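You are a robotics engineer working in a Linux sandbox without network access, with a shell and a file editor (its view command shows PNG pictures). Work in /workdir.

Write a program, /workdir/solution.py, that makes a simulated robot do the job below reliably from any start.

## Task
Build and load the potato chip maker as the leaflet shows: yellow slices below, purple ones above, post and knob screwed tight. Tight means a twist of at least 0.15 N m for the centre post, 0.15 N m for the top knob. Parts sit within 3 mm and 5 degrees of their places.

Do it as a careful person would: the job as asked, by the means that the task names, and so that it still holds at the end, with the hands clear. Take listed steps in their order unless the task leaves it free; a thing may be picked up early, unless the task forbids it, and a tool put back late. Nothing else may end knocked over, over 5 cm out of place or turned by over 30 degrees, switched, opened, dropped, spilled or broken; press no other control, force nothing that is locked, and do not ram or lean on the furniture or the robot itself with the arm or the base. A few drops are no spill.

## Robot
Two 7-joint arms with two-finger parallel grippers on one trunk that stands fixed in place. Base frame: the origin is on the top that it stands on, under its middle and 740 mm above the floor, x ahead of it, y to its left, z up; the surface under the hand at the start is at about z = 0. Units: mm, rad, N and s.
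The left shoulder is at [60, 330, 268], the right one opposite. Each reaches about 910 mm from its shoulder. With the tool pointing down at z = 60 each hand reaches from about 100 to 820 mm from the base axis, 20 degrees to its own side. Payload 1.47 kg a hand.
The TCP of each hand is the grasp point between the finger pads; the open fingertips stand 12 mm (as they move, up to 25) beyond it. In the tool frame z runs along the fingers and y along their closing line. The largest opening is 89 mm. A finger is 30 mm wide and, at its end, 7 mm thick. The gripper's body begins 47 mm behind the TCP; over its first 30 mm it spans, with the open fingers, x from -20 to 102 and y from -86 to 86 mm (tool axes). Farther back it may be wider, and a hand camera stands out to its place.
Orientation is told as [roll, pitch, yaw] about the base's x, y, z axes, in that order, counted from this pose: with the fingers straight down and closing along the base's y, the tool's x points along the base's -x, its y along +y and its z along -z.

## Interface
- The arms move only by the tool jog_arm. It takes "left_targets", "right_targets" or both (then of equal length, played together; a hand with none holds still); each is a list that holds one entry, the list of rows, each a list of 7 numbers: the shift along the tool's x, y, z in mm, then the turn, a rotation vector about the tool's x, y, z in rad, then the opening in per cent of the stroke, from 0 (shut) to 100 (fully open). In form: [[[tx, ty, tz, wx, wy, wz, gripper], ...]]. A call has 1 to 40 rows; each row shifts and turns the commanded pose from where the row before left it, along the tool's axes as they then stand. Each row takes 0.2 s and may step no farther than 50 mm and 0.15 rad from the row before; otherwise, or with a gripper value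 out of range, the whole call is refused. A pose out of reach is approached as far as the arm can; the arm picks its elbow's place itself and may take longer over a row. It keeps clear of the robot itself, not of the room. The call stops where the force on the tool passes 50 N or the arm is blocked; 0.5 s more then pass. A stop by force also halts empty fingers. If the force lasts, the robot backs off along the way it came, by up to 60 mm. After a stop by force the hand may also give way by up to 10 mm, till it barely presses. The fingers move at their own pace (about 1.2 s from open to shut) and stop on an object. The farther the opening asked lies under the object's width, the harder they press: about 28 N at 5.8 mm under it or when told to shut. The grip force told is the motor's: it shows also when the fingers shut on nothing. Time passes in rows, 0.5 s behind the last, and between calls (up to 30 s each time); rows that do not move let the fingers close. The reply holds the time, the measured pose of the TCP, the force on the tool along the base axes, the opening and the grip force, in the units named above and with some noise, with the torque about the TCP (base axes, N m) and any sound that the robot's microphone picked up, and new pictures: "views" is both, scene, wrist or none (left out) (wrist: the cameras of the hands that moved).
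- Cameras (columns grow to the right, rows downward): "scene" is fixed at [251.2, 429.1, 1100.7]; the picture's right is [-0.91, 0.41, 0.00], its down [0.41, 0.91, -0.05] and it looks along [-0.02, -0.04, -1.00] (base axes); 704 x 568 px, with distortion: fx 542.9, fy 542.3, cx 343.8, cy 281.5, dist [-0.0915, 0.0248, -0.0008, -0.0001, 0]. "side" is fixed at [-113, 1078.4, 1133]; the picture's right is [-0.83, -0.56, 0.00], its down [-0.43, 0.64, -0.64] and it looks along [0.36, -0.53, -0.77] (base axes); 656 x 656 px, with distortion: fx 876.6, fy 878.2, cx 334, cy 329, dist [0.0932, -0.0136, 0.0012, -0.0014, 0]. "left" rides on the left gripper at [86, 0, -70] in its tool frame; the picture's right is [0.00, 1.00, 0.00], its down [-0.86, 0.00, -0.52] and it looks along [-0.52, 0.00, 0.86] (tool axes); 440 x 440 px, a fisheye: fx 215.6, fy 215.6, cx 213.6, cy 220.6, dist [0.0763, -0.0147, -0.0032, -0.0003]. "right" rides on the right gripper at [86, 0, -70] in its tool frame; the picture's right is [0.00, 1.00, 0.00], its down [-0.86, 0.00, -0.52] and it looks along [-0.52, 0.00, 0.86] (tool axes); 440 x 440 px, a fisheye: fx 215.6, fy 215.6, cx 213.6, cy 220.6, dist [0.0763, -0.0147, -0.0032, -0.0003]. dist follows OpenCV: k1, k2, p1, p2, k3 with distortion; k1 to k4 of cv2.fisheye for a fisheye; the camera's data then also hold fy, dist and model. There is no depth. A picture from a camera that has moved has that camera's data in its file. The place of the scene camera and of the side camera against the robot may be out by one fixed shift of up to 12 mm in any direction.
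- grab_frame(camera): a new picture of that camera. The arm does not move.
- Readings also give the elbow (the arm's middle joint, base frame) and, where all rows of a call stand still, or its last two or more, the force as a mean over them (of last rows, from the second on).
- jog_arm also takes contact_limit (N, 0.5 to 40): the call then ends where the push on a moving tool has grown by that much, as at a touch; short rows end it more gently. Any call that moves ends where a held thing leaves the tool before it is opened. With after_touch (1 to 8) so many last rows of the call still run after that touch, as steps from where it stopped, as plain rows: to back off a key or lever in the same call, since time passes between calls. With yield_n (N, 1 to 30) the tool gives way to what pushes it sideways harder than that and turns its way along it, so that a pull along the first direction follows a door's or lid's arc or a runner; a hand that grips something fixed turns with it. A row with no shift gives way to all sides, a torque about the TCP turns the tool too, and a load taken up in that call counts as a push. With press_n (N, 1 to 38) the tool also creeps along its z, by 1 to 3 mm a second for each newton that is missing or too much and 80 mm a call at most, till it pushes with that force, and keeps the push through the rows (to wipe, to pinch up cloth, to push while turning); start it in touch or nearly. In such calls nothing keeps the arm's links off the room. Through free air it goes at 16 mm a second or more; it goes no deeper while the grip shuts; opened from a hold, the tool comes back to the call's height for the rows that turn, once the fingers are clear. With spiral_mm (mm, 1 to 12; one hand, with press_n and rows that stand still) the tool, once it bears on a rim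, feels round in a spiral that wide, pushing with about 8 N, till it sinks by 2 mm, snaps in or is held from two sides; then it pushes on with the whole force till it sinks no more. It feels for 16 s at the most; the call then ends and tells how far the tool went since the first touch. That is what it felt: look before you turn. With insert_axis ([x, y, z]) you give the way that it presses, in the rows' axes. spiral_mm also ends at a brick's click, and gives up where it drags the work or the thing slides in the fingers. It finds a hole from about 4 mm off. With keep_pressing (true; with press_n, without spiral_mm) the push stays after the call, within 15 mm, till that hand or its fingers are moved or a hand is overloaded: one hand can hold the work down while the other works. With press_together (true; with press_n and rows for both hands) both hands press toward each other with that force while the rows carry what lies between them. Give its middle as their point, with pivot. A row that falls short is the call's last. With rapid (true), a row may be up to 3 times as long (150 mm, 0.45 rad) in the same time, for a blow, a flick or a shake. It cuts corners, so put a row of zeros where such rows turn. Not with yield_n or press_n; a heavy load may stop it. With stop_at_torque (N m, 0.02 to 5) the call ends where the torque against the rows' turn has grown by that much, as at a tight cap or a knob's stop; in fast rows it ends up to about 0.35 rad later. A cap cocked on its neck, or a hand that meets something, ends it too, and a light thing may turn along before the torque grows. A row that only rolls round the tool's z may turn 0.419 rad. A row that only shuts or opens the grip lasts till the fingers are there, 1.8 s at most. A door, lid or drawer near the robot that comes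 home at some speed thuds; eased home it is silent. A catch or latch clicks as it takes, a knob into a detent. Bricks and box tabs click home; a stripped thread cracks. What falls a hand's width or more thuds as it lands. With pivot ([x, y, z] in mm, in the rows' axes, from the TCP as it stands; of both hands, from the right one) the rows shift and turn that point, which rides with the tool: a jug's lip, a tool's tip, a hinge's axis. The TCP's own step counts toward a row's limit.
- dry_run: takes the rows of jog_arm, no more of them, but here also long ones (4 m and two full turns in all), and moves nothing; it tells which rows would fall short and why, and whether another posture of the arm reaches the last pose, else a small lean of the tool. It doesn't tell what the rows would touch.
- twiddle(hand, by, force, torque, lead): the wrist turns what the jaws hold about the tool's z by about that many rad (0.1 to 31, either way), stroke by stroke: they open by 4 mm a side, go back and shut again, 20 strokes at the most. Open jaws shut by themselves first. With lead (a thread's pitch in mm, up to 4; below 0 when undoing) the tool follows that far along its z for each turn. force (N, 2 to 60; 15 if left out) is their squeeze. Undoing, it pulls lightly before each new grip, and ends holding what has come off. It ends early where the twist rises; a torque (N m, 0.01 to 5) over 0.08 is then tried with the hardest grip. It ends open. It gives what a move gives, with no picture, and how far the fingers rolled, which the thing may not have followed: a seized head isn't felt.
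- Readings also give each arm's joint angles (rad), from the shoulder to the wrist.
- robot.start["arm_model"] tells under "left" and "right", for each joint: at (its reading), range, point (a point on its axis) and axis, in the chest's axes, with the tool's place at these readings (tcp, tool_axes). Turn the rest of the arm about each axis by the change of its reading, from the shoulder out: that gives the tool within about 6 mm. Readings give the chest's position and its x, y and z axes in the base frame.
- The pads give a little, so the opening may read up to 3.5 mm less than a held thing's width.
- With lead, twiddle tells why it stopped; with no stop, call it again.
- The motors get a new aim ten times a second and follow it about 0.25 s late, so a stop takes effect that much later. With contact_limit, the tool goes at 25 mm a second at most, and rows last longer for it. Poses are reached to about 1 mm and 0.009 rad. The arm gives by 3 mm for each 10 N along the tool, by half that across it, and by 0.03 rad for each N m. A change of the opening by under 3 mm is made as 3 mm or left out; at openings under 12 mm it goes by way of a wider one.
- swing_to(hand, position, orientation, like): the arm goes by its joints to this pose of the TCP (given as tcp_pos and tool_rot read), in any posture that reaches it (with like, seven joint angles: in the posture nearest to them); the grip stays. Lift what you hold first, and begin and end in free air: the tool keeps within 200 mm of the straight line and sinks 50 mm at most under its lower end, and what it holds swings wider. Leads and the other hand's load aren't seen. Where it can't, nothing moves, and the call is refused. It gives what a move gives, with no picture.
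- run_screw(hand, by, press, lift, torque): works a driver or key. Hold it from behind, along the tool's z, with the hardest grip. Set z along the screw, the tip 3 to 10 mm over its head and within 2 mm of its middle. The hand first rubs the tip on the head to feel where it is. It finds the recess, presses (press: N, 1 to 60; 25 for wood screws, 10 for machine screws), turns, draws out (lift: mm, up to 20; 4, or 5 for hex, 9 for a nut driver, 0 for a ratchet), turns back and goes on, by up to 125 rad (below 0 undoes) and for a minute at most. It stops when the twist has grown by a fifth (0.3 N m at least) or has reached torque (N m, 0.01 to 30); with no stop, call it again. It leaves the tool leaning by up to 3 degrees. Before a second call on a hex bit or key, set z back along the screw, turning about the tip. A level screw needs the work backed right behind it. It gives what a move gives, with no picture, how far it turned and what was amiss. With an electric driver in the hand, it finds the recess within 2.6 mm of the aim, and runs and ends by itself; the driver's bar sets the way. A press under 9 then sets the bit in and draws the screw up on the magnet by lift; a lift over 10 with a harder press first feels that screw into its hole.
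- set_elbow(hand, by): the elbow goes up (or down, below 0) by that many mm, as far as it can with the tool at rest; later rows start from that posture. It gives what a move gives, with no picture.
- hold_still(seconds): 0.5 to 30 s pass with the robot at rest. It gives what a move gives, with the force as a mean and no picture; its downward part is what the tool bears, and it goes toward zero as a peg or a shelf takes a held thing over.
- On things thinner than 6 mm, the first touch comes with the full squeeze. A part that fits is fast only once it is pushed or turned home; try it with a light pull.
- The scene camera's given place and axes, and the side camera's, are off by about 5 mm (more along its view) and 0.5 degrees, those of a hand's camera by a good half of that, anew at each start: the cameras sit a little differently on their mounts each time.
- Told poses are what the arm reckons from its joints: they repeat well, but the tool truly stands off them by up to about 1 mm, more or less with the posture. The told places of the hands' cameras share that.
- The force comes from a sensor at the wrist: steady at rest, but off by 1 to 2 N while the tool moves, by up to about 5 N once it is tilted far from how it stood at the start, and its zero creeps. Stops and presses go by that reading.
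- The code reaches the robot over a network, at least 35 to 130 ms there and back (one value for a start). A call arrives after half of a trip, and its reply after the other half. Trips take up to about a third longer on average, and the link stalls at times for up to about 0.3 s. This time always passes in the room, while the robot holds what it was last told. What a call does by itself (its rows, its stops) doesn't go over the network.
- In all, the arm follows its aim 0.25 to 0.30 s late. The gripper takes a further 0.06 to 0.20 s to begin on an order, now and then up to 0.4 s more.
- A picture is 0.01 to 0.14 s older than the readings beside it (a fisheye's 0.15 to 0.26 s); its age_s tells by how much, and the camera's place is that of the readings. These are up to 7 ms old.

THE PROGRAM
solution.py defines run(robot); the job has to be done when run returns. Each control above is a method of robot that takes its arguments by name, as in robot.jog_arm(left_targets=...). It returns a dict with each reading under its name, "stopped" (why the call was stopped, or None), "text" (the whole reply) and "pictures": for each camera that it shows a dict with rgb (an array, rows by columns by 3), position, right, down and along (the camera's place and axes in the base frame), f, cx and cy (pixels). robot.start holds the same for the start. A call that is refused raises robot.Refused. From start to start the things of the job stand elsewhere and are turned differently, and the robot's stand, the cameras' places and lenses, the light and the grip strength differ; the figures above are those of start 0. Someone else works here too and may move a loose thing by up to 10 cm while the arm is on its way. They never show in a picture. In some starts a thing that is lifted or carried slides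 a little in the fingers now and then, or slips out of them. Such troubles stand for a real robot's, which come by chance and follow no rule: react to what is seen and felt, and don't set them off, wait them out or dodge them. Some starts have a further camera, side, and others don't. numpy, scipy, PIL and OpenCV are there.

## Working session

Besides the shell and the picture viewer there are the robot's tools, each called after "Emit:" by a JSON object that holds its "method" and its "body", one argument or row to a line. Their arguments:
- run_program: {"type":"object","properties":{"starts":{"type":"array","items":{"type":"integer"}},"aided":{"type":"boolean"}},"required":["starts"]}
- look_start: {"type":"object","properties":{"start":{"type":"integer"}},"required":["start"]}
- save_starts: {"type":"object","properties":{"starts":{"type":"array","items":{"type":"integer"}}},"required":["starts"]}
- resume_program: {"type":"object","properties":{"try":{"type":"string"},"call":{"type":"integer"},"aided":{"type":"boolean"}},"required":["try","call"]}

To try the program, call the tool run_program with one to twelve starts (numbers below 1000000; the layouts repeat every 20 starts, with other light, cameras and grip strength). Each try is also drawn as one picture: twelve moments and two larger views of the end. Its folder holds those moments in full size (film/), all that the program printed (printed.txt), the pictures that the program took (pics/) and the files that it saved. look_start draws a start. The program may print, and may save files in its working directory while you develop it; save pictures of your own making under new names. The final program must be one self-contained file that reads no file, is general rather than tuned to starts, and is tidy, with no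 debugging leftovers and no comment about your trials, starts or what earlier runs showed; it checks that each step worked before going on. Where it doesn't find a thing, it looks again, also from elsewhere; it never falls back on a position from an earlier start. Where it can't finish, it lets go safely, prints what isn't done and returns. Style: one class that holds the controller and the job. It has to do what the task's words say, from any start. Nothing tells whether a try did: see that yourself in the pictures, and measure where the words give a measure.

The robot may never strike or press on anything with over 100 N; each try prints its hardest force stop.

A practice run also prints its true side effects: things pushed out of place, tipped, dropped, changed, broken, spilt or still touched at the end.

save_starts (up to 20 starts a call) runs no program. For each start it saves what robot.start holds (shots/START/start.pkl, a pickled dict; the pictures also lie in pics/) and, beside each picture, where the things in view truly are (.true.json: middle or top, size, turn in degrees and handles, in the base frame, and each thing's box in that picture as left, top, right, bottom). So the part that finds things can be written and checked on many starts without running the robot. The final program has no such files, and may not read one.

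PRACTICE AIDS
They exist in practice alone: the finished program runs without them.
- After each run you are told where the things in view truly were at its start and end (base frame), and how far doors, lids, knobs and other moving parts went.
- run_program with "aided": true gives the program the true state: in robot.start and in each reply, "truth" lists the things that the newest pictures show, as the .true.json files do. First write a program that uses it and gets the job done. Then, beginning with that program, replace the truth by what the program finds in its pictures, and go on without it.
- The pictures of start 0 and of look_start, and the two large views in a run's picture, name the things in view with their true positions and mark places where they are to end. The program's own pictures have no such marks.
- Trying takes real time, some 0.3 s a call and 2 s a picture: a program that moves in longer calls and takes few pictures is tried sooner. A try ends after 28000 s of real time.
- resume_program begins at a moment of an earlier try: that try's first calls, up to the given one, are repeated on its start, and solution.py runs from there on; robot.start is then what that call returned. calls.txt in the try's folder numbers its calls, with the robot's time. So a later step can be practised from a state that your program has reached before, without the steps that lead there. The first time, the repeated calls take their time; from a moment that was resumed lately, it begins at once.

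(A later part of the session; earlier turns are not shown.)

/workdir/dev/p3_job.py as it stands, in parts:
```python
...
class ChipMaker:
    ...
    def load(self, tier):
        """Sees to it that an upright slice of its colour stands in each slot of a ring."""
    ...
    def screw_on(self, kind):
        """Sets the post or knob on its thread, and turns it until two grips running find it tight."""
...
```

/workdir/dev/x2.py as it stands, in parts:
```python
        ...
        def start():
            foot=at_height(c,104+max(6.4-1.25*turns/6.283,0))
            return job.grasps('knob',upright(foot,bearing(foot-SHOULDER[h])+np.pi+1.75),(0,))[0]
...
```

```bash
cd /workdir; sed -n 1020,1541p solution.py | head -c 29500
```

```text
    def slot(self, tier, k):
        return compose(self.on_axis(RING_Z[tier], self.rings[tier]), RING_SLOTS[k])

    def see_ring(self, view):
        """Refines where the dish is, and how the uppermost ring on it is turned."""
        tier = len(self.rings) - 1
        seen = fit_ring(view, self.on_axis(RING_Z[tier], self.rings[tier]), [3, 3, 0.3, 0.002, 0.002, 0.05],
                        hub=tier >= len(self.gaps), filled=self.filled[tier], colour=COLOURS[tier])
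        if seen.match < 0.4:
            del self.known["dish"]
            raise RuntimeError("the ring is not where it was put")
        self.known["dish"] = upright(at_height(seen.pose[0], 0))
        self.rings[tier] = bearing(seen.pose[1][:, 0])

    def survey_ring(self, tier):
        """Sees which slots of a ring are filled; gives those whose slices lean."""
        view = self.overlook(self.on_axis(RING_Z[tier] + 135)[0], 75)
        self.see_ring(view)
        leans = {k: slice_lean(view, self.slot(tier, k), COLOURS[tier]) for k in range(6)}
        self.filled[tier] = {k for k, lean in leans.items() if lean is not None}
        return [k for k in self.filled[tier] if abs(leans[k]) > 0.05]

    def survey_rack(self):
        """Sees which slice stands in which slot of the rack."""
        self.stock = {}
        for _ in range(2):
            view = self.overlook(at_height(self.place("rack")[0], TRAVEL_Z), -20, ("left",))
            if self.confirm([view], "rack"):
                break
        self.stock = slices_in(view, self.known["rack"])

    # ------------------------------------------------------------ holding

    def holds(self, hand, width):
        """Whether the fingers rest on something that wide; the force of a light pinch tells too little."""
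        pressing = self.opening[hand] > 0 or self.state[hand + "_gripper_force"] > 3
        return pressing and max(width - 5.5, 0.8) < self.width(hand) < width + 2

    def check_hold(self, seen=True):
        held = self.held
        if held and not (seen and self.holds(held.hand, held.width)):
            self.held, self.lost[held.kind] = None, self.tool(held.hand)[0]
            raise RuntimeError(f"the {name_of(held.kind)} slipped out of the fingers")

    def take_hold(self, hand, kind, pose, width):
        """Checks that the closed fingers have a thing, and notes how it sits in them."""
        if not self.holds(hand, width):
            raise RuntimeError(f"the fingers missed the {name_of(kind)}")
        self.lost.pop(kind, None)
        position, axes = compose(invert(self.tool(hand)), pose)
        self.held = SimpleNamespace(hand=hand, kind=kind, width=width, pose=(position * [1, 0, 1], axes),
                                    origin=self.held.origin if self.held else pose)

    def grab(self, hand, kind, pose, grasp):
        """From above a thing: goes down round it, grips it and lifts it."""
        self.settle(hand, raised(grasp, 30))
        if self.feel(hand, grasp, 5) > 2.5:
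            raise RuntimeError(f"the fingers met something on their way round the {name_of(kind)}")
        self.set_fingers(hand, 0.0)
        self.take_hold(hand, kind, pose, GRIPS[kind].width)
        self.rise(hand, 35)

    def let_go(self):
        held, self.held = self.held, None
        self.set_fingers(held.hand, max(GRIPS[held.kind].opening, held.width + 4))
        self.rise(held.hand, GRIPS[held.kind].hover + 5)

    def carrying(self, pose):
        """The tool pose that brings the held thing to a pose."""
        return compose(pose, invert(self.held.pose))

    def inspect_hold(self, view):
        """Sees whether the held part has shifted in the fingers, then masks it in the view."""
        held, tool = self.held, self.tool(self.held.hand)
        before = compose(tool, held.pose)
        if held.kind == "ring":
            seen, bodies = fit_ring(view, before, [2, 2, 3, 0.03, 0.03, 0.05]), [cylinder(RING_R + 2, 0, SLOT_H)]
        else:
            pads = compose(tool, upright(PADS))
            inner = compose(invert(pads), before)
            outline, bodies = placed(solid_outline(held.kind), inner), SOLIDS[held.kind][1]
            play = 0.0 if held.kind in COLOURS else 2.0  # a slice's rim is held by the very fingertips
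            seen = best(fit([view], outline, raised(pads, -drop), [2, 0.2, play, 0.01, 0.05, 0], (8, 5, 3, 2))
                        for drop in {0, 3 * play, 6 * play})
            seen.pose = compose(seen.pose, inner)
        gripped = GRIPS[held.kind].at * UP
        shift, turn = apply(seen.pose, gripped) - apply(before, gripped), turn_between(before[1], seen.pose[1])
        self.check_hold(seen.match > 0.3 or self.opening[held.hand] == 0)
        if seen.match > 0.55:
            shifted = np.linalg.norm(shift) > 2.5 or flat(turn) > 0.06
            held.pose = compose(invert(tool), seen.pose) if shifted else spun(held.pose, turn[2])
        for body in bodies:
            paint(view, view.free, apply(compose(tool, held.pose), body), 0)

    def take(self, kind, goal):
        """Picks up a standing part in a way that can bring it to a goal."""
        grip, pose = GRIPS[kind], self.place(kind)

        def arrival(hand):
            costs = self.strain(hand, grasps(kind, goal)).reshape(len(grip.leans), -1)
            return np.repeat(costs.min(1), len(grip.turns))

        hand, index = self.easiest(grasps(kind, pose), extra=arrival)
        self.opening[hand] = grip.opening
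        views = []
        if kind != "ring":
            asides = [raised(grasps(kind, spun(pose, turn))[index], 110) for turn in (-1.5, 1.5, -0.7, 0.7, 0)]
            self.go(hand, asides[self.easiest(asides, (hand,), lambda _: [0, 0, 3, 3, 9])[1]])
            views.append(self.look(hand))
        self.go(hand, raised(grasps(kind, pose)[index], grip.hover))
        if not self.confirm(views + [self.look(hand)], kind):
            raise RuntimeError(f"the {kind} was moved")
        pose = self.known.pop(kind)
        self.grab(hand, kind, pose, grasps(kind, pose)[index])

    def take_slice(self, colour):
        """Takes the next slice from the rack, or strikes it off the stock if it is not in its slot."""
        hand, rack = "left", self.place("rack")
        k = max((k for k in self.stock if self.stock[k] == colour), key=lambda k: compose(rack, RACK_SLOTS[k])[0][0])
        pose = compose(rack, RACK_SLOTS[k])
        _, index = self.easiest(grasps(colour, pose), (hand,))
        aside = compose(pose, upright([0, 50 * np.sign(pose[1][0, 1]), 35]))
        self.opening[hand] = SLICE_GRIP.opening
        self.go(hand, grasps(colour, aside)[index])
        view = self.look(hand)
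        if not self.confirm([view], "rack"):
            raise RuntimeError("the rack was moved")
        pose = compose(self.known["rack"], RACK_SLOTS[k])
        seen = fit([view], slotted_outline(colour), pose, [2, 1, 0.3, 0.01, 0, 0.02], (6, 4, 3, 2))
        del self.stock[k]
        if seen.match > 0.3:
            pose = at_height(seen.pose[0], RACK_SLICE_Z), pose[1]
            self.grab(hand, colour, pose, grasps(colour, pose)[index])

    def put_back(self):
        """Lowers the held thing where it was picked up, and lets go once it rests."""
        if self.held:
            hand, origin = self.held.hand, self.held.origin
            poses = [self.carrying(origin)] + [(origin[0], tool_axes(yaw)) for yaw in ALL_ROUND]
            pose = poses[self.easiest(poses, (hand,), lambda _: [0] + [6] * len(ALL_ROUND))[1]]
            self.go(hand, raised(pose, 80))
            self.lower(hand, raised(pose, -3), 4, 3.0)
            self.let_go()

    # ------------------------------------------------------------ fetching what has fallen

    def standing(self):
        """The bodies of the slices in their slots, and of the post and knob on their threads."""
        things = [(colour, compose(self.place("rack"), RACK_SLOTS[k])) for k, colour in self.stock.items()]
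        things += [(COLOURS[tier], self.slot(tier, k)) for tier in (0, 1) for k in self.filled[tier]]
        things += [(kind, self.on_axis(SEAT_Z[kind])) for kind in self.gaps]
        return [apply(pose, body) for kind, pose in things for body in SOLIDS[kind][1]]

    def clutter(self):
        """Points on all that is known to stand on the worktop."""
        points = self.standing() + [apply(self.on_axis(0), circle(DISH_RIM * UP, DISH_R - 1, 200)[0])]
        if "rack" in self.known:
            points.append(apply(self.known["rack"], sheet(*RACK_HALF, RACK_H)))
        for tier in range(len(self.rings)):
            points += [apply(self.slot(tier, k), sheet(26, 5, SLOT_H - PLATE_H - SLICE_R)) for k in range(6)]
            points += [apply(self.on_axis(RING_Z[tier]), circle(UP, radius, 150)[0]) for radius in range(76, 15, -6)]
        return np.vstack(points)

    def rests(self, body):
        """Whether there is something for a body to rest on, as there is not for one printed on the leaflet."""
        lowest = body[np.argmin(body[:, 2])]
        on_rack = "rack" in self.known and all(np.abs(apply(invert(self.known["rack"]), lowest))[:2] - 20 < RACK_HALF)
        return lowest[2] < 9 or on_rack or flat(lowest - self.on_axis(0)[0]) < DISH_R + 20

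    def find_stray(self, kind, first_sight=True):
        """Looks from all sides, first where it went missing, for a thing in any pose."""
        dish = self.on_axis(0)[0]
        first, places = self.lost.get(kind, dish), [np.array([300.0, y, 0]) for y in dish[1] + LOOKOUTS]
        nearest = np.clip(first, places[0] - [40, 0, 0], places[-1] + [100, 0, 0])
        for near in [nearest, *sorted(places, key=lambda at: flat(at - first))]:
            poses = [(at_height(near, TRAVEL_Z), tool_axes(yaw + 0.2 * self.tries)) for yaw in ALL_ROUND]
            hand, index = self.easiest(poses, extra=lambda one: flat(near - SHOULDER[one]) / 300 + (one in self.parked))
            self.opening[hand] = STROKE
            views = []
            for pose in (poses[(index + turn) % 12] for turn in (-3, 0, 3)):
                if np.isfinite(self.strain(hand, [pose])[0]):
                    self.go(hand, pose)
                    views.append(self.look(hand))
            for view, body in itertools.product(views, self.standing()):
                paint(view, view.free, swollen(body, 2.0), 0)
            if kind == "ring":
                seats = [self.on_axis(z)[0] for z in RING_Z[:len(self.rings)]]
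                fits = [one for z in (3, 18, 40, RING_Z[1]) for one in find_rings(views, near + z * UP, 190, 0.15)
                        if all(np.linalg.norm(one.pose[0] - seat) > 15 for seat in seats)]
                fits = sorted(best_first(fits, 0.4, 0.6), key=lambda one: flat(one.pose[0] - first))
            else:
                fits = find_fallen(views, kind, near, 190)
            fits = [one for one in fits if kind == "ring" or self.rests(apply(one.pose, SOLIDS[kind][1][0]))]
            if fits:
                self.lost[kind] = fits[0].pose[0]
                if first_sight and flat(fits[0].pose[0] - near) > 100:
                    return self.find_stray(kind, first_sight=False)
                return fits[0].pose, views
        raise RuntimeError(f"the {name_of(kind)} is nowhere to be seen")

    def pick_up(self, kind, pose, views):
        """Picks up a fallen thing: a slice by its faces or else its rim, a post or knob by its foot."""
        def cost(thing, tool, width):
            above, beside = (in_the_way(raised(tool, by), max(width + 6, 22), clutter) for by in (30, 2))
            toward_camera = thing[1][:, 2] @ tool[1][:, 0] > 0.3
            repeats = sum(max(tool[1][:, 0] @ axes[:, 0], 0) for _, axes in self.spent)
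            return np.inf if above else 2 * np.sqrt(beside) + width / 10 + 2 * toward_camera + 2 * repeats

        clutter = self.clutter()
        ground = max(clutter[np.linalg.norm(clutter - pose[0], axis=1) < 7, 2], default=0.0)
        options = fallen_grasps(kind, raised(pose, max(ground + SLICE_T / 2 - pose[0][2], 0)))
        costs = np.array([cost(*option) for option in options])
        hand, index = self.easiest([tool for _, tool, _ in options], extra=lambda one: costs + (one in self.parked))
        thing, tool, width = options[index]
        self.spent.append(tool)
        self.opening[hand] = max(width + 6, 22)
        self.go(hand, raised(tool, 45))
        seen = fit([*views, self.look(hand)], solid_outline(kind), thing, [3, 3, 3, 0, 0, 0])
        thing, tool = seen.pose, (tool[0] + seen.pose[0] - thing[0], tool[1])
        if width == SLICE_T:
            self.grab(hand, kind, thing, tool)
        else:
            self.settle(hand, raised(tool, 35))
            if kind in COLOURS:
                thing = self.pinch_rim(hand, kind, thing, tool)
            else:
                self.touch_down(hand, kind, tool)
                self.set_fingers(hand, 0.0)
            self.take_hold(hand, kind, thing, width)
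            self.rise(hand, 45)
            self.inspect_hold(self.look(hand))
        self.spent.clear()

    def touch_down(self, hand, kind, tool):
        """Lowers the open fingers round a lying thing until they touch what it lies on."""
        if self.feel(hand, raised(tool, 8), 3) < 2:
            self.settle(hand, raised(tool, 8))
        left = self.feel(hand, raised(tool, -5), 3, 1.0)
        if left > max(7, 6 + self.tries):
            raise RuntimeError(f"the fingers met something on their way round the {name_of(kind)}")

    def pinch_rim(self, hand, colour, pose, tool):
        """Lifts a slice a little by its rim, lightly since a firm squeeze there breaks it; gives its pose."""
        for opening in 2 * SLICE_R - np.array([0.7, 0.9, 0.9, 0.9, 1.3]):
            self.touch_down(hand, colour, tool)
            self.rise(hand, tip_length(opening) - tip_length(self.width(hand)) + 0.3)
            self.set_fingers(hand, opening)
            lift = 8 + self.feel(hand, raised(self.tool(hand), 8), 5)
            view = self.look(hand)
            lying, lifted = (fit([view], solid_outline(colour), raised(pose, by), [1, 1, 1, 0.05, 0, 0], (4, 3, 2))
                             for by in (0, lift))
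            if lifted.match > lying.match + 0.1:
                return lifted.pose
            self.set_fingers(hand, 2 * SLICE_R + 6)
            if lying.match < 0.4:
                break
        raise RuntimeError("the fingers missed the slice's rim")

    def hand_over(self):
        """Passes a thing that is held sideways to the other hand, which takes it by its top."""
        giver, kind, top = self.held.hand, self.held.kind, self.held.pose[1][:, 2]
        if top[2] < -0.6:
            return
        taker, lean = OTHER[giver], np.arctan2(top[0], -top[2]) / 2
        axes = tool_axes(bearing(SHOULDER[taker] - SHOULDER[giver]) + np.pi * (lean > 0), lean)
        self.go(giver, (MEETING - axes @ self.held.pose[0], axes))
        self.inspect_hold(self.look(giver))
        thing = compose(self.tool(giver), self.held.pose)
        if kind in COLOURS:  # the closing fingers are to push it into the other hand rather than out of it
            thing = thing[0] - 2 * axes[:, 2], thing[1]
        options = [backed(grasp, 10 * (kind == "knob")) for grasp in grasps(kind, thing, (0,))]
        grasp = options[self.easiest(options, (taker,), lambda _: [4 * axes[2, 0] for _, axes in options])[1]]
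        self.unpark(taker)
        self.set_fingers(taker, GRIPS[kind].opening)
        self.swing(taker, backed(grasp, GRIPS[kind].hover + 25))
        self.settle(taker, backed(grasp, 30))
        self.feel(taker, grasp, 3)
        if np.linalg.norm(self.tool(taker)[0] - grasp[0]) > 4:
            raise RuntimeError(f"the fingers met something on their way round the {name_of(kind)}")
        self.set_fingers(taker, 0.0)
        self.take_hold(taker, kind, thing, GRIPS[kind].width)
        self.set_fingers(giver, self.width(giver) + 16)
        self.move(giver, backed(self.tool(giver), 80), 20.0)

    def fetch(self, kind, goal):
        """Gets hold of a part by its top, wherever it stands or lies."""
        if not self.held and kind in self.lost:
            pose, views = self.find_stray(kind)
            if slant(pose[1][:, 2]) < 0.6:
                self.known[kind] = pose if kind == "ring" else upright(pose[0])
                del self.lost[kind]
            elif slant(pose[1][:, 2]) < 2.2:
                self.pick_up(kind, pose, views)
            else:
                raise RuntimeError(f"the {kind} lies upside down")
        if not self.held:
            self.take(kind, goal)
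        self.hand_over()

    # ------------------------------------------------------------ assembling

    def slip_on(self, height, yaws, depth, gap):
        """Lowers the held part over the stud that stands out by depth, to within a gap of a height."""
        hand = self.held.hand
        for nudge in NUDGES:
            tools = [self.carrying(self.on_axis(height + depth + 23, yaw)) for yaw in yaws]
            index = self.easiest(tools, (hand,))[1]
            self.go(hand, tools[index])
            view = self.look(hand)
            self.inspect_hold(view)
            if self.held.kind == "knob":
                self.see_ring(view)
            elif not self.confirm([view], "dish"):
                raise RuntimeError("the dish was moved")
            seat = self.carrying(compose(self.on_axis(height, yaws[index]), upright(nudge)))
            self.settle(hand, raised(seat, depth + 3))
            left = self.lower(hand, raised(seat, -1), 4, depth / 12) - 1
            if left < gap + 2.5:
                self.let_go()
                return yaws[index]
            self.rise(hand, max(depth - left, 0) + 10)
        raise RuntimeError(f"the {self.held.kind} does not go onto its stud")

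    def put_ring(self, tier):
        """Puts a ring on its stud; the upper one with its slots above those of the lower one."""
        if len(self.rings) == tier:
            yaw = self.rings[0] + KNOB_DRAG if tier else bearing(self.on_axis(0)[0] - SHOULDER["left"]) + SIXTH / 2
            self.fetch("ring", self.on_axis(RING_Z[tier], yaw))
            self.rings.append(self.slip_on(RING_Z[tier], yaw + np.arange(6) * SIXTH, STUD_H, 0.0))
        self.survey_ring(tier)
        if tier and abs(wrap(self.rings[1] - self.rings[0] - KNOB_DRAG, SIXTH)) > 0.035 and self.tries < 4:
            self.known["ring"] = self.on_axis(RING_Z[1], self.rings.pop())
            raise RuntimeError("the upper ring has turned on its stud")

    def slot_grasps(self, tier, k):
        return grasps(COLOURS[tier], self.slot(tier, k), SLICE_GRIP.leans[:5])

    def reach_slot(self, hand, tier, k):
        """Goes above a ring's slot and looks; gives the view and the grasp of a slice in that slot."""
        index = self.easiest(self.slot_grasps(tier, k), (hand,))[1]
        self.go(hand, raised(self.slot_grasps(tier, k)[index], 50))
        view = self.look(hand)
        self.see_ring(view)
        return view, self.slot_grasps(tier, k)[index]

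    def put_slice(self, tier):
        """Stands the held slice in an empty slot, on the side of its arm if that goes."""
        hand = self.held.hand
        empty = sorted(set(range(6)) - self.filled[tier], key=lambda k: flat(self.slot(tier, k)[0] - SHOULDER[hand]))
        empty = [k for k in empty if np.isfinite(self.strain(hand, self.slot_grasps(tier, k)).min())] or empty
        k = empty[self.tries // 2 % len(empty)]
        view, grasp = self.reach_slot(hand, tier, k)
        tool = self.tool(hand)
        middle = held_middle(view, tool, apply(tool, self.held.pose[0]), COLOURS[tier])
        seat = self.slot(tier, k)[0] - grasp[1] @ apply(invert(tool), middle), grasp[1]
        self.settle(hand, raised(seat, 17))
        left = self.lower(hand, seat, 3, 2.0)
        if left > min(6 + self.tries, 10):
            raise RuntimeError("the slice did not go into its slot")
        self.let_go()
        self.filled[tier].add(k)

    def straighten(self, tier, k):
        """Pinches a slice that leans in its slot upright."""
        hand = "left"
        self.opening[hand] = SLICE_GRIP.opening
        grasp = raised(self.reach_slot(hand, tier, k)[1], 4)
        self.settle(hand, raised(grasp, 22))
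        if self.feel(hand, grasp, 3) < 3:
            self.settle(hand, grasp)
            self.set_fingers(hand, 0.0)
            self.set_fingers(hand, SLICE_GRIP.opening)
        self.rise(hand, 50)

    def load(self, tier):
        """Sees to it that an upright slice of its colour stands in each slot of a ring."""
        colour, leaning = COLOURS[tier], []
        if not self.held:
            leaning = self.survey_ring(tier)
        if not self.held and len(self.filled[tier]) < 6:
            self.survey_rack()
        while empty := 6 - len(self.filled[tier]):
            stocked = list(self.stock.values()).count(colour)
            if self.held:
                self.hand_over()
                self.put_slice(tier)
                if empty == 1:
                    leaning = self.survey_full(tier)
            elif stocked >= empty or stocked and self.tries > 2:
                self.take_slice(colour)
            else:
                self.pick_up(colour, *self.find_stray(colour))
        for _ in range(3):
            for k in leaning:
                self.straighten(tier, k)
            leaning = leaning and self.survey_full(tier)

    def survey_full(self, tier):
        leaning = self.survey_ring(tier)
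        if len(self.filled[tier]) < 6:
            raise RuntimeError(f"a {COLOURS[tier]} slice is not in its slot")
        return leaning

    def see_on_thread(self, hand, kind):
        """From above: where the foot of the post or knob is on the dish's axis."""
        view = self.look(hand)
        if not self.confirm([view], "dish"):
            raise RuntimeError("the dish was moved")
        seen = best(fit([view], solid_outline(kind), self.on_axis(SEAT_Z[kind] + gap), [0.3, 0.3, 3, 0.005, 0.005, 0])
                    for gap in (0, THREAD[kind]))
        if seen.match < 0.5:
            if self.tries > 1 and self.gaps[kind] == THREAD[kind]:
                del self.gaps[kind]
                self.lost[kind] = seen.pose[0]
            raise RuntimeError(f"the {kind} is not on its thread")
        return seen.pose[0]

    def straddle(self, hand, kind, yaw):
        """Puts the open fingers round the post or knob; gives its foot, seen close up from two sides."""
        def grasp(foot, turn):
            return raised(grasps(kind, upright(foot, turn))[0], 3)

        self.opening[hand] = GRIPS[kind].opening
        self.go(hand, grasp(self.on_axis(SEAT_Z[kind] + GRIPS[kind].hover + 6)[0], yaw - np.pi / 2))
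        foot = at_height(self.see_on_thread(hand, kind), SEAT_Z[kind] + self.gaps[kind])
        if self.feel(hand, grasp(foot, yaw - np.pi / 2), 5) > 2.5:
            raise RuntimeError(f"the fingers met something on their way round the {kind}")
        for turn in (yaw - np.pi / 2, yaw):
            self.move(hand, grasp(foot, turn))
            seen = fit([self.look(hand)], solid_outline(kind), upright(foot, turn), [2, 2, 2, 0, 0, 0])
            across = heading(turn + np.pi / 2)
            foot = foot + across * (across @ (seen.pose[0] - foot))
        return foot

    def screw_on(self, kind):
        """Sets the post or knob on its thread, and turns it until two grips running find it tight."""
        if kind not in self.gaps:
            self.fetch(kind, self.on_axis(SEAT_Z[kind]))
            self.slip_on(SEAT_Z[kind], ALL_ROUND, STUD_H - HUB_H, THREAD[kind])
            self.gaps[kind] = THREAD[kind]
        hand, _ = self.easiest(grasps(kind, self.on_axis(SEAT_Z[kind]), (0,)))
        yaw = bearing(self.on_axis(0)[0] - SHOULDER[hand]) - np.pi / 2
        middle, stops = self.straddle(hand, kind, yaw), 0
        for _ in range(24):
            self.settle(hand, grasps(kind, upright(at_height(middle, SEAT_Z[kind] + self.gaps[kind]), yaw))[0])
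            self.set_fingers(hand, 0.0)
            if not self.holds(hand, GRIPS[kind].width):
                raise RuntimeError(f"the fingers missed the {kind}")
            # Near the seat: slowly, and pressing harder, so that the dish does not turn along.
            near, before = stops or self.gaps[kind] < PITCH[kind] * 0.75, self.tool(hand)
            rolls = [0] * 4 + [0.025 if stops else 0.055] * 36 if near else [np.pi / 20] * 20
            stopped = self.jog(hand, np.outer(rolls, np.eye(6)[5]), press_n=9 if near else 3, stop_at_torque=TIGHT)
            rolled = wrap(turn_between(before[1], self.tool(hand)[1])[2] - 2) + 2
            middle = (apply(before, PADS) + apply(self.tool(hand), PADS)) / 2
            self.gaps[kind] = max(self.gaps[kind] - PITCH[kind] * rolled / (2 * np.pi), 0.0)
            self.set_fingers(hand, GRIPS[kind].width + 10)
            stops = stops + 1 if stopped and "torque" in stopped else 0
            if stops == 2:
                break
            self.jog(hand, [[0, 0, -8, 0, 0, 0]] + [[0, 0, 0, 0, 0, -rolled / 8]] * 8)
        self.rise(hand, GRIPS[kind].hover)
        self.gaps[kind] = max(self.see_on_thread(hand, kind)[2] - SEAT_Z[kind], 0.0)
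        if stops < 2 or self.gaps[kind] > 2.6:
            raise RuntimeError(f"the {kind} is not tight on its seat")

    # ------------------------------------------------------------ the whole job

    def back_off(self):
        """After a setback: frees the fingers that carry nothing, and draws the hands back."""
        for hand in HANDS:
            tool, carries = self.tool(hand), self.held and self.held.hand == hand
            if not carries and self.opening[hand] < self.width(hand) - 1:
                self.set_fingers(hand, self.width(hand) + 8)
            if tool[0][2] < TRAVEL_Z - 5:
                self.rise(hand, 50)
            elif not carries and slant(-tool[1][:, 2]) > 0.5 and np.linalg.norm(tool[0] - MEETING) < 80:
                self.move(hand, backed(tool, 80), 20.0)
            elif len(self.barred[hand]) > 1 and hand not in self.parked:
                self.travel(hand, HOME[hand])

    def attempt(self, step, *arguments):
        """Tries a step until it works or keeps failing without progress; tells whether it worked."""
        self.failures.clear()
        while True:
            try:
                step(*arguments)
                return True
            except (RuntimeError, self.robot.Refused) as trouble:
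                print(f"Setback: {trouble}.")
                with suppress(RuntimeError, self.robot.Refused):
                    self.back_off()
                self.failures[sum(map(len, self.filled))] += 1
                if self.tries > 6:
                    return False

    def plan(self):
        return [("calibrating the left camera", self.calibrate, "left"),
                ("calibrating the right camera", self.calibrate, "right"),
                ("putting the lower ring on", self.put_ring, 0),
                ("loading the yellow slices", self.load, 0),
                ("screwing the centre post tight", self.screw_on, "post"),
                ("checking the yellow slices", self.load, 0),
                ("putting the upper ring on", self.put_ring, 1),
                ("screwing the top knob tight", self.screw_on, "knob"),
                ("loading the purple slices", self.load, 1)]

    def run(self):
        """Does the steps in their order; ends with empty hands clear of the work, whatever happens."""
        steps = self.plan()
        try:
            while steps and self.attempt(*steps[0][1:]):
                steps.pop(0)
        finally:
            self.attempt(self.put_back)
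            for hand in HANDS:
                self.attempt(self.park, hand)
            if steps:
                print(f"Not done: {', '.join(name for name, _, _ in steps)}.")


def run(robot):
    ChipMaker(robot).run()
```

```bash
cd /workdir; cat dev/res.py; echo ------; cat dev/p4_dev.py; echo -----; cat dev/mk.sh; echo ----; cat dev/ev.sh; echo ----; cat dev/sw.py; echo ----; cat dev/final.py; ls runs | tail -30
```

```text
# res.py run call "step what" [nsteps] [extra hook file defining dev_more(job)]
import sys,base64,os
run,call,step=sys.argv[1:4]; n=int(sys.argv[4]) if len(sys.argv)>4 else 99
blob=base64.b64encode(open(f'/workdir/runs/{run}/s{int(call):03d}.pkl','rb').read()).decode()
t=f'''
def dev_hook(job):
    import base64
    job.__dict__.update(pickle.loads(base64.b64decode("{blob}")))
    plan=job.plan(); i=[f"{{p[-2].__name__}} {{p[-1]}}" for p in plan].index("{step}")
    job.plan=lambda: plan[i:i+{n}]
    if 'dev_more' in globals(): dev_more(job)
'''+(open(sys.argv[5]).read() if len(sys.argv)>5 else '')
open('/workdir/dev/_res.py','w').write(t); os.system('/workdir/dev/mk.sh _res.py')
------


# ---- development wrapper (not part of the final program)
import pickle, time, traceback, json
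class Spy:
    def __init__(s, robot):
        s.r = robot; s.start = robot.start; s.Refused = robot.Refused; s.n = 0; s.f = open('log.txt', 'w', buffering=1); s.t = 0; s.npic = 0; s.watch = None; s.tr = {}
    def __getattr__(s, name):
        def call(**k):
            s.n += 1
            try: d = getattr(s.r, name)(**k)
            except s.Refused as e:
                print(f'[{s.n}] REFUSED', name, e, file=s.f); raise
            s.t = d.get('time', s.t)
            extra = {a: b for a, b in d.items() if not a.startswith(('left', 'right', 'chest', 'stopped ', 'stops so', 'head')) and a not in ('text', 'pictures', 'time', 'truth', 'taken') and b}
            if extra: print(f'[{s.n} {s.t}]   {name}', str(extra).replace('''; the commanded pose now lies on the row's line, as far along as the tool got''', '')[:300], file=s.f)
            if d.get('pictures'):
                e = dict(d); e['pictures'] = {c: dict(p, rgb=cv2.imencode('.png', p['rgb'])[1]) for c, p in d['pictures'].items()}
                pickle.dump(e, open(f'c{s.n:03d}.pkl', 'wb'))
                for t in d.get('truth') or []:
                    key = (t['name'], tuple(t['centre']), t.get('yaw'))
                    if False:
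                        s.tr[key] = 1; print('      truth', t['name'], t['centre'], t.get('yaw'), t.get('tilt'), file=s.f)
            if s.watch: s.watch(s, name, k, d)
            return d
        return call
def run(robot):
    spy = Spy(robot); np.set_printoptions(suppress=True, precision=2, linewidth=250)
    def log(self, *w):
        if str(w[0]) in ('STEP','slice down'): pickle.dump({k: v for k, v in self.__dict__.items() if k not in ('robot', 'state') and not callable(v)}, open(f's{spy.n:03d}.pkl', 'wb'))
        print(f'[{spy.n} {spy.t}]', *[round(x, 2) if isinstance(x, float) else x for x in w], file=spy.f)
    ChipMaker.log = log
    job = ChipMaker(spy)
    if 'dev_hook' in globals(): dev_hook(job)
    try: job.run()
    except Exception: traceback.print_exc(file=spy.f); print('CRASH', traceback.format_exc()[-300:])
    print('cpu', round(time.process_time()), file=spy.f)
-----
#!/bin/sh
cd /workdir/dev; cat p1_head.py p2_vis.py p3_job.py p4_dev.py $1 > ../solution.py; python3 -m py_compile ../solution.py
----
#!/bin/sh
cd /workdir; date; for d in runs/$1_*; do echo $d $(grep -o "so far.*" $d/log.txt | tail -1); grep -E "SETBACK|again|short|Error|sound|REFUSED|posture|blocked$2" $d/log.txt | cut -c1-200 | head -${3:-14}; done
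----
import re
class Src:
    def __init__(s,f): s.f='/workdir/dev/'+f; s.t=open(s.f).read()
    def span(s,name):
        m=re.search(r'^    def %s\(.*?(?=\n    def |\n    # ---|\n\ndef run)'%name,s.t,re.S|re.M) or re.search(r'^def %s\(.*?(?=\n\n\S|\Z)'%name,s.t,re.S|re.M)
        return m.start(),m.end()
    def swap(s,name,new):
        a,b=s.span(name); s.t=s.t[:a]+(new.strip('\n')+'\n' if new else '')+(s.t[b:] if new else s.t[b:].lstrip('\n')); s.save()
    def after(s,name,new):
        a,b=s.span(name); s.t=s.t[:b]+('\n' if s.t[a]==' ' else '\n\n')+new.strip('\n')+'\n'+s.t[b:]; s.save()
    def rep(s,a,b,n=1):
        assert s.t.count(a)==n,(a,s.t.count(a)); s.t=s.t.replace(a,b); s.save()
    def save(s): open(s.f,'w').write(s.t)
H,V,J=Src('p1_head.py'),Src('p2_vis.py'),Src('p3_job.py')
----
# builds the final solution.py: no log lines, no wrapper
import re,py_compile
t=''.join(open('/workdir/dev/'+f).read() for f in ('p1_head.py','p2_vis.py','p3_job.py'))
t=t.replace('    def log(self, *words):\n        pass\n\n','')
t=''.join(l for l in t.splitlines(True) if not l.strip().startswith('self.log('))
t=re.sub(r'\n+(# -{60,} \w)',r'\n\n\n\1',t)
assert 'self.log' not in t and max(map(len,t.splitlines()))<=120
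open('/workdir/solution.py','w').write(t); py_compile.compile('/workdir/solution.py',doraise=True); print(len(t.splitlines()),'lines')
044_start305
044_start308
045_start201
045_start204
045_start207
045_start210
045_start213
045_start216
045_start218
045_start308
046_start310
046_start311
046_start312
046_start313
046_start314
046_start315
046_start316
046_start317
046_start318
046_start319
047_start400
047_start401
047_start402
047_start403
047_start404
047_start405
047_start406
047_start407
047_start408
047_start409
```

```bash
cd /workdir; ls runs/045_start308; sed -n 495,545p runs/045_start308/calls.txt | cut -c1-220
```

```text
c001.pkl
c002.pkl
c007.pkl
c014.pkl
c017.pkl
c025.pkl
c036.pkl
c037.pkl
c045.pkl
c047.pkl
c050.pkl
c063.pkl
c066.pkl
c068.pkl
c070.pkl
c072.pkl
c075.pkl
c084.pkl
c094.pkl
c101.pkl
c109.pkl
c120.pkl
c126.pkl
c129.pkl
c131.pkl
c133.pkl
c135.pkl
c138.pkl
c150.pkl
c161.pkl
c172.pkl
c181.pkl
c183.pkl
c186.pkl
c194.pkl
c203.pkl
c219.pkl
c231.pkl
c234.pkl
c236.pkl
c238.pkl
c240.pkl
c242.pkl
c244.pkl
c246.pkl
c248.pkl
c250.pkl
c252.pkl
c254.pkl
c256.pkl
c258.pkl
c261.pkl
c271.pkl
c282.pkl
c290.pkl
c298.pkl
c306.pkl
c314.pkl
c323.pkl
c326.pkl
c329.pkl
c339.pkl
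c350.pkl
c359.pkl
c367.pkl
c376.pkl
c380.pkl
c388.pkl
c405.pkl
c408.pkl
c410.pkl
c467.pkl
c471.pkl
c479.pkl
c481.pkl
c484.pkl
c492.pkl
c502.pkl
c510.pkl
c514.pkl
c523.pkl
c540.pkl
c543.pkl
c545.pkl
c632.pkl
c635.pkl
c642.pkl
c645.pkl
c654.pkl
c656.pkl
c658.pkl
c660.pkl
c662.pkl
c665.pkl
c676.pkl
c684.pkl
c694.pkl
c696.pkl
c699.pkl
c702.pkl
c704.pkl
c706.pkl
c709.pkl
c720.pkl
c729.pkl
c737.pkl
c748.pkl
c758.pkl
c765.pkl
c774.pkl
c785.pkl
c796.pkl
c804.pkl
calls.txt
film
film.png
log.txt
pics
printed.txt
s000.pkl
s001.pkl
s002.pkl
s036.pkl
s060.pkl
s122.pkl
s208.pkl
s227.pkl
s276.pkl
s292.pkl
s308.pkl
s319.pkl
s344.pkl
s361.pkl
s367.pkl
s467.pkl
s471.pkl
s502.pkl
s632.pkl
s652.pkl
s678.pkl
s692.pkl
s723.pkl
s742.pkl
s760.pkl
s779.pkl
s799.pkl
s804.pkl
s807.pkl
solution.py
495 780.2 s jog_arm
496 781.0 s jog_arm
497 784.5 s jog_arm
498 785.7 s jog_arm
499 787.1 s jog_arm
500 788.5 s jog_arm
501 789.7 s swing_to
502 790.5 s jog_arm
503 794.0 s swing_to
504 795.7 s swing_to
505 797.6 s swing_to
506 799.7 s swing_to
507 800.7 s swing_to
508 803.9 s swing_to
509 806.2 s jog_arm
510 807.0 s jog_arm
511 808.1 s jog_arm
512 810.6 s swing_to
513 811.8 s jog_arm
514 812.7 s jog_arm
515 813.7 s jog_arm
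516 814.5 s jog_arm
517 816.7 s jog_arm
518 818.4 s jog_arm
519 819.6 s jog_arm
520 821.6 s jog_arm
521 824.0 s swing_to
522 825.0 s jog_arm
523 825.9 s jog_arm
524 826.8 s jog_arm
525 827.6 s jog_arm
526 829.2 s jog_arm
527 830.1 s jog_arm
528 832.3 s jog_arm
529 833.8 s jog_arm
530 835.5 s jog_arm
531 836.9 s jog_arm
532 838.3 s jog_arm
533 841.1 s swing_to
534 842.1 s swing_to
535 844.0 s swing_to
536 845.9 s swing_to
537 847.6 s swing_to
538 850.2 s swing_to
539 851.6 s jog_arm
540 852.5 s jog_arm
541 855.7 s jog_arm
542 856.6 s jog_arm
543 857.4 s jog_arm
544 860.3 s jog_arm
545 861.1 s jog_arm
```

```bash
cd /workdir; grep -nE "^\[(5[0-4][0-9]) " runs/045_start308/log.txt | cut -c1-260; grep -n "def slip_on" -A26 dev/p3_job.py; grep -n "def lower" -A14 dev/p3_job.py
```

```text
189:[502 790.5] see ring 1 [328.8   0.3  86.2] 42.7 1.0 0.77
190:[502 790.5] leans [None, None, None, None, None, None]
191:[502 790.5] STEP screw_on knob
192:[514 812.7] confirm knob [ 213.6 -246.4    4.6] 0.0 1.0 0.97
193:[517 816.7] grab knob left miss [-0.8  0.9  0.2] [1.276, 0.667, 0.044, 1.682, -0.038, 0.799, 0.286]
194:[518 818.4] width 27.5 27.9 [0.2, -0.3, 0.2]
195:[523 825.9] in hand knob [-1.1 -0.   0.8] [ 0.1 -0.1  0. ] 0.46 0.98
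196:[523 825.9] see ring 1 [329.4   0.3  86.5] 43.0 0.69 0.89
197:[528 832.3]   jog_arm {'stopped': "stopped in row 8 (left hand): the force on the tool changed by as much as was asked"}
198:[529 833.8]   jog_arm {'stopped': "stopped in row 4 (left hand): the force on the tool changed by as much as was asked"}
199:[529 833.8] lower 10.66 2.0 [ 0.24 -0.36 -8.66]
200:[530 835.5]   jog_arm {'stopped': "stopped in row 5 (left hand): the force on the tool changed by as much as was asked"}
201:[530 835.5] lower 8.66 0.3 [ 0.02 -0.38 -8.36]
202:[530 835.5] slip on 7.36 [ 0.02 -0.37 -7.36] [0.1, -0.7, 0.8]
203:[540 852.5] confirm dish [328.6  -0.3   0. ] 0.0 1.0 1.0
204:[540 852.5] stands [328.58  -0.34 109.98] 1.0 0.91
205:[548 868.2] stroke 3.14 [329.11   0.12 125.05] [-1.1, 0.5, 2.8] [-0.26, -0.04, 0.02]
667:    def slip_on(self, height, yaws, depth, gap):
668-        """Lowers the held part over the stud that stands out by depth, to within a gap of a height."""
669-        hand = self.held.hand
670-        for nudge in NUDGES:
671-            tools = [self.carrying(self.on_axis(height + depth + 23, yaw)) for yaw in yaws]
672-            index = self.easiest(tools, (hand,))[1]
673-            self.go(hand, tools[index])
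674-            view = self.look(hand)
675-            self.inspect_hold(view)
676-            if self.held.kind == "knob":
677-                self.see_ring(view)
678-            elif not self.confirm([view], "dish"):
679-                raise RuntimeError("the dish was moved")
680-            seat = self.carrying(compose(self.on_axis(height, yaws[index]), upright(nudge)))
681-            self.settle(hand, raised(seat, depth + 3))
682-            left = self.lower(hand, raised(seat, -1), 4, depth / 12) - 1
683-            self.log("slip on", left, (self.tool(hand)[0] - seat[0]) @ seat[1], self.state[hand + "_contact_force"])
684-            if left < gap + 2.5:
685-                self.let_go()
686-                return yaws[index]
687-            self.rise(hand, max(depth - left, 0) + 10)
688-        raise RuntimeError(f"the {self.held.kind} does not go onto its stud")
689-
690-    def put_ring(self, tier):
691-        """Puts a ring on its stud; the upper one with its slots above those of the lower one."""
692-        if len(self.rings) == tier:
693-            yaw = self.rings[0] + KNOB_DRAG if tier else bearing(self.on_axis(0)[0] - SHOULDER["left"]) + SIXTH / 2
156:    def lower(self, hand, pose, force, stride):
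157-        """Like feel, but goes on straight down as long as a touch proves to be a mere graze."""
158-        left = self.feel(hand, pose, force, stride)
159-        sunk = np.inf
160-        while left > 2 and sunk > 1:
161-            sunk = left - self.feel(hand, (at_height(self.tool(hand)[0], pose[0][2]), pose[1]), force, 1.0)
162-            self.log("lower", left, sunk, (self.tool(hand)[0] - pose[0]) @ pose[1])
163-            left -= sunk
164-        return left
165-
166-    def rise(self, hand, by):
167-        self.move(hand, raised(self.tool(hand), by), 15.0)
168-
169-    def set_fingers(self, hand, opening):
170-        self.opening[hand] = opening
```

```bash
cd /workdir; python3 - <<'E'
import pickle
for n in (523,540):
    d=pickle.load(open(f'runs/045_start308/c{n}.pkl','rb'))
    print(n)
    for t in d['truth']: print('  ',{k:v for k,v in t.items() if k in('name','centre','yaw','tilt')})
E
cat > dev/_k.py <<'E'
def dev_more(job):
    spy=job.robot
    def watch(s,name,k,d):
        if not getattr(s,'on',False): return
        e=s.r.grab_frame(camera='side' if 'side' in s.start['pictures'] else 'scene')
        out=[(t['name'][:6],np.round(t['centre'],1).tolist()[:2],t.get('tilt')) if 'slice' not in t['name'] else t.get('tilt') for t in e.get('truth') or [] if 'dish' in t['name'] or ('slice' in t['name'] and t['centre'][2]>30)]
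        print(f'[{s.n}]',name,d['left_tcp_pos'],d['left_contact_force'],d['left_width'],out,file=s.f)
    spy.watch=watch
    old=job.slip_on
    def slip_on(*a):
        spy.on=True
        r=old(*a)
        raise KeyboardInterrupt
    job.slip_on=slip_on
    def run():
        try: job.screw_on('knob')
        except KeyboardInterrupt: pass
    job.run=run
E
python3 dev/res.py 045_start308 502 "screw_on knob" 1 dev/_k.py
```

```text
523
   {'name': 'drip dish', 'centre': [330.0, 0.0, 21.0], 'yaw': 87.0, 'tilt': 0}
   {'name': 'slotted ring', 'centre': [330.0, 0.0, 19.0], 'yaw': -20.0, 'tilt': 0}
   {'name': 'yellow potato slice', 'centre': [378.0, -18.0, 35.0], 'yaw': 160.0, 'tilt': 37}
   {'name': 'yellow potato slice', 'centre': [368.0, 32.0, 35.0], 'yaw': 40.0, 'tilt': 8}
   {'name': 'yellow potato slice', 'centre': [293.0, -32.0, 35.0], 'yaw': -140.0, 'tilt': 8}
   {'name': 'yellow potato slice', 'centre': [322.0, 50.0, 35.0], 'yaw': -80.0, 'tilt': 8}
   {'name': 'yellow potato slice', 'centre': [282.0, 18.0, 35.0], 'yaw': -20.0, 'tilt': 8}
   {'name': 'yellow potato slice', 'centre': [339.0, -49.0, 35.0], 'yaw': 100.0, 'tilt': 8}
   {'name': 'slotted ring', 'centre': [329.0, 1.0, 95.0], 'yaw': -17.0, 'tilt': 0}
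   {'name': 'purple potato slice', 'centre': [234.0, 419.0, 28.0], 'yaw': -82.0, 'tilt': 5}
   {'name': 'purple potato slice', 'centre': [278.0, 425.0, 28.0], 'yaw': -82.0, 'tilt': 5}
   {'name': 'purple potato slice', 'centre': [321.0, 431.0, 28.0], 'yaw': -82.0, 'tilt': 5}
   {'name': 'purple potato slice', 'centre': [365.0, 437.0, 28.0], 'yaw': -82.0, 'tilt': 5}
   {'name': 'purple potato slice', 'centre': [408.0, 443.0, 28.0], 'yaw': -82.0, 'tilt': 5}
   {'name': 'purple potato slice', 'centre': [452.0, 449.0, 28.0], 'yaw': -82.0, 'tilt': 5}
   {'name': 'centre post', 'centre': [330.0, 0.0, 72.0], 'yaw': 146.0, 'tilt': 0}
540
   {'name': 'drip dish', 'centre': [329.0, 0.0, 21.0], 'yaw': 87.0, 'tilt': 0}
   {'name': 'slotted ring', 'centre': [330.0, 1.0, 19.0], 'yaw': -20.0, 'tilt': 0}
   {'name': 'yellow potato slice', 'centre': [377.0, -17.0, 35.0], 'yaw': 160.0, 'tilt': 37}
   {'name': 'yellow potato slice', 'centre': [366.0, 35.0, 35.0], 'yaw': 39.0, 'tilt': 12}
   {'name': 'yellow potato slice', 'centre': [292.0, -31.0, 35.0], 'yaw': -140.0, 'tilt': 8}
   {'name': 'yellow potato slice', 'centre': [321.0, 51.0, 35.0], 'yaw': -80.0, 'tilt': 8}
   {'name': 'yellow potato slice', 'centre': [282.0, 18.0, 35.0], 'yaw': -20.0, 'tilt': 8}
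   {'name': 'yellow potato slice', 'centre': [338.0, -48.0, 35.0], 'yaw': 100.0, 'tilt': 8}
   {'name': 'slotted ring', 'centre': [329.0, 1.0, 95.0], 'yaw': -17.0, 'tilt': 0}
   {'name': 'purple potato slice', 'centre': [234.0, 419.0, 28.0], 'yaw': -82.0, 'tilt': 5}
   {'name': 'purple potato slice', 'centre': [278.0, 425.0, 28.0], 'yaw': -82.0, 'tilt': 5}
   {'name': 'purple potato slice', 'centre': [321.0, 431.0, 28.0], 'yaw': -82.0, 'tilt': 5}
   {'name': 'purple potato slice', 'centre': [365.0, 437.0, 28.0], 'yaw': -82.0, 'tilt': 5}
   {'name': 'purple potato slice', 'centre': [408.0, 443.0, 28.0], 'yaw': -82.0, 'tilt': 5}
   {'name': 'purple potato slice', 'centre': [452.0, 449.0, 28.0], 'yaw': -82.0, 'tilt': 5}
   {'name': 'centre post', 'centre': [329.0, 0.0, 72.0], 'yaw': 146.0, 'tilt': 0}
```

Emit:
{"method": "resume_program", "body": {
  "try": "045_start308",
  "call": 502,
  "aided": true
}}

```text
start 308: the program ran to its end; ended at 837 s after 56 calls; force stops 0; side effects: none; picture: runs/048_start308/film.png
truly, at the start (base frame, mm): drip dish middle [330.0, 0.0, 21.0], turned 86.0 degrees; slotted ring middle [234.0, -375.0, 13.0], turned -87.0 degrees; yellow potato slice middle [245.0, 340.0, 28.0], turned -82.0 degrees; yellow potato slice middle [288.0, 346.0, 28.0], turned -82.0 degrees; yellow potato slice middle [332.0, 352.0, 28.0], turned -82.0 degrees; yellow potato slice middle [376.0, 358.0, 28.0], turned -82.0 degrees; yellow potato slice middle [419.0, 364.0, 28.0], turned -82.0 degrees; yellow potato slice middle [463.0, 370.0, 28.0], turned -82.0 degrees; slotted ring middle [380.0, -278.0, 13.0], turned -87.0 degrees; purple potato slice middle [234.0, 419.0, 28.0], turned -82.0 degrees; purple potato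 slice middle [278.0, 425.0, 28.0], turned -82.0 degrees; purple potato slice middle [321.0, 431.0, 28.0], turned -82.0 degrees; purple potato slice middle [365.0, 437.0, 28.0], turned -82.0 degrees; purple potato slice middle [408.0, 443.0, 28.0], turned -82.0 degrees; purple potato slice middle [452.0, 449.0, 28.0], turned -82.0 degrees; centre post middle [401.0, -407.0, 49.0], turned 93.0 degrees
truly, at the end (base frame, mm): drip dish middle [329.0, 0.0, 21.0], turned 87.0 degrees; slotted ring middle [330.0, 0.0, 19.0], turned -20.0 degrees; yellow potato slice middle [377.0, -18.0, 35.0], turned 159.0 degrees; yellow potato slice middle [368.0, 32.0, 35.0], turned 40.0 degrees; yellow potato slice middle [293.0, -32.0, 35.0], turned -140.0 degrees; yellow potato slice middle [321.0, 50.0, 35.0], turned -80.0 degrees; yellow potato slice middle [282.0, 18.0, 35.0], turned -20.0 degrees; yellow potato slice middle [338.0, -49.0, 35.0], turned 100.0 degrees; slotted ring middle [329.0, 1.0, 95.0], turned -18.0 degrees; purple potato slice middle [234.0, 419.0, 28.0], turned -82.0 degrees; purple potato slice middle [278.0, 425.0, 28.0], turned -82.0 degrees; purple potato slice middle [321.0, 431.0, 28.0], turned -82.0 degrees; purple potato slice middle [365.0, 437.0, 28.0], turned -82.0 degrees; purple potato slice middle [408.0, 443.0, 28.0], turned -82.0 degrees; purple potato slice middle [452.0, 449.0, 28.0], turned -82.0 degrees; centre post middle [329.0, 0.0, 72.0], turned 146.0 degrees
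```

```bash
cd /workdir; cp dev/final_v2.py solution.py; cut -c1-260 runs/048_start308/log.txt
```

```text
[1] swing_to [270.4, 329.9, 530.4] [0.0, -0.5, 0.0] 88.7 [('drip d', [330.0, 0.0], 0), 37, 8, 8, 8, 8, 8]
[2] swing_to [270.3, 329.8, 530.4] [0.1, -0.5, 0.2] 88.7 [('drip d', [330.0, 0.0], 0), 37, 8, 8, 8, 8, 8]
[3] swing_to [270.3, 329.9, 530.4] [0.3, -0.6, 0.1] 88.7 [('drip d', [330.0, 0.0], 0), 37, 8, 8, 8, 8, 8]
[4] swing_to [270.0, 330.3, 279.8] [-0.1, -0.2, 0.1] 88.7 [('drip d', [330.0, 0.0], 0), 37, 8, 8, 8, 8, 8]
[5] swing_to [270.8, 330.5, 250.4] [0.5, -0.2, 0.1] 88.7 [('drip d', [330.0, 0.0], 0), 37, 8, 8, 8, 8, 8]
[6] swing_to [212.0, -244.2, 201.1] [0.2, -0.5, 0.2] 88.7 [('drip d', [330.0, 0.0], 0), 37, 8, 8, 8, 8, 8]
[7] jog_arm [209.1, -245.1, 141.6] [0.0, 0.0, 0.1] 43.5 [('drip d', [330.0, 0.0], 0), 37, 8, 8, 8, 8, 8]
[8] jog_arm [209.3, -245.0, 141.5] [0.1, -0.4, 0.2] 43.5 [('drip d', [330.0, 0.0], 0), 37, 8, 8, 8, 8, 8]
[9] jog_arm [209.2, -244.7, 200.0] [0.2, -0.6, 0.8] 43.5 [('drip d', [330.0, 0.0], 0), 37, 8, 8, 8, 8, 8]
[10] swing_to [210.9, -244.2, 200.4] [0.4, -0.4, 0.1] 43.5 [('drip d', [330.0, 0.0], 0), 37, 8, 8, 8, 8, 8]
[11] jog_arm [210.3, -245.1, 81.4] [-0.2, -0.3, -0.2] 43.5 [('drip d', [330.0, 0.0], 0), 37, 8, 8, 8, 8, 8]
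[12] jog_arm [210.4, -245.2, 81.9] [-0.2, -0.3, -0.3] 43.5 [('drip d', [330.0, 0.0], 0), 37, 8, 8, 8, 8, 8]
[12 813.8] confirm knob [ 213.6 -246.5    4.7] 0.0 1.0 0.97
[13] jog_arm [214.0, -247.1, 63.7] [0.2, -0.3, 0.1] 43.5 [('drip d', [330.0, 0.0], 0), 37, 8, 8, 8, 8, 8]
[14] jog_arm [212.8, -246.6, 64.5] [0.3, -0.4, 0.3] 43.5 [('drip d', [330.0, 0.0], 0), 37, 8, 8, 8, 8, 8]
[15] jog_arm [214.4, -245.9, 63.3] [0.2, -0.4, 0.1] 43.5 [('drip d', [330.0, 0.0], 0), 37, 8, 8, 8, 8, 8]
[16] jog_arm [212.9, -246.7, 64.5] [0.3, -0.2, 0.3] 43.5 [('drip d', [330.0, 0.0], 0), 37, 8, 8, 8, 8, 8]
[17] jog_arm [214.1, -246.9, 33.6] [0.5, -0.3, -0.1] 43.5 [('drip d', [330.0, 0.0], 0), 37, 8, 8, 8, 8, 8]
[17 820.2] grab knob left miss [ 0.5 -0.4 -0.3] [1.271, 0.667, 0.045, 1.682, -0.04, 0.791, 0.288]
[18] jog_arm [213.3, -246.4, 33.7] [0.5, -0.5, 0.1] 27.5 [('drip d', [330.0, 0.0], 0), 37, 8, 8, 8, 8, 8]
[18 822.0] width 27.5 28.0 [0.5, -0.5, 0.1]
[19] jog_arm [213.0, -246.0, 68.7] [-0.1, -0.2, -0.1] 27.5 [('drip d', [330.0, 0.0], 0), 37, 8, 8, 8, 8, 8]
[20] jog_arm [213.0, -245.7, 200.1] [0.6, -0.6, -0.3] 27.5 [('drip d', [330.0, 0.0], 0), 37, 8, 8, 8, 8, 8]
[21] swing_to [329.0, 0.9, 200.2] [0.2, -0.7, -0.6] 27.5 [('drip d', [330.0, 0.0], 0), 37, 8, 8, 8, 8, 8]
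[22] jog_arm [328.9, -0.2, 169.3] [0.1, -0.6, 0.1] 27.5 [('drip d', [330.0, 0.0], 0), 37, 8, 8, 8, 8, 8]
[23] jog_arm [328.4, -0.1, 169.2] [-0.1, -0.4, -0.1] 27.5 [('drip d', [330.0, 0.0], 0), 37, 8, 8, 8, 8, 8]
[23 828.6] in hand knob [-1.2 -0.1  0.9] [ 0.  -0.2 -0. ] 0.45 0.98
[23 828.6] see ring 1 [329.4   0.7  86.5] 43.0 0.68 0.89
[24] jog_arm [329.8, 0.6, 148.9] [0.2, -0.5, 0.0] 27.5 [('drip d', [330.0, 0.0], 0), 37, 8, 8, 8, 8, 8]
[25 832.4]   jog_arm {'stopped': "stopped in row 9 (left hand): the force on the tool changed by as much as was asked"}
[25] jog_arm [330.0, -0.0, 140.8] [0.9, -2.3, -2.5] 27.5 [('drip d', [329.0, 0.0], 0), 37, 8, 8, 8, 8, 7]
[26 834.1]   jog_arm {'stopped': "stopped in row 5 (left hand): the force on the tool changed by as much as was asked"}
[26] jog_arm [330.2, -0.1, 140.8] [-0.5, -3.6, -0.1] 27.5 [('drip d', [329.0, 0.0], 0), 37, 8, 8, 8, 8, 8]
[26 834.1] lower 8.84 0.0 [ 1.19 -0.02 -8.84]
[26 834.1] slip on 7.84 [ 1.19 -0.03 -7.84] [-0.5, -3.6, -0.1]
[27] jog_arm [329.3, 1.2, 140.7] [0.3, -0.7, 0.5] 43.5 [('drip d', [329.0, 0.0], 0), 37, 8, 8, 8, 8, 8]
[28] jog_arm [329.8, 1.1, 195.5] [0.3, -0.1, 0.1] 43.5 [('drip d', [329.0, 0.0], 0), 37, 8, 8, 8, 8, 8]
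cpu 2
```

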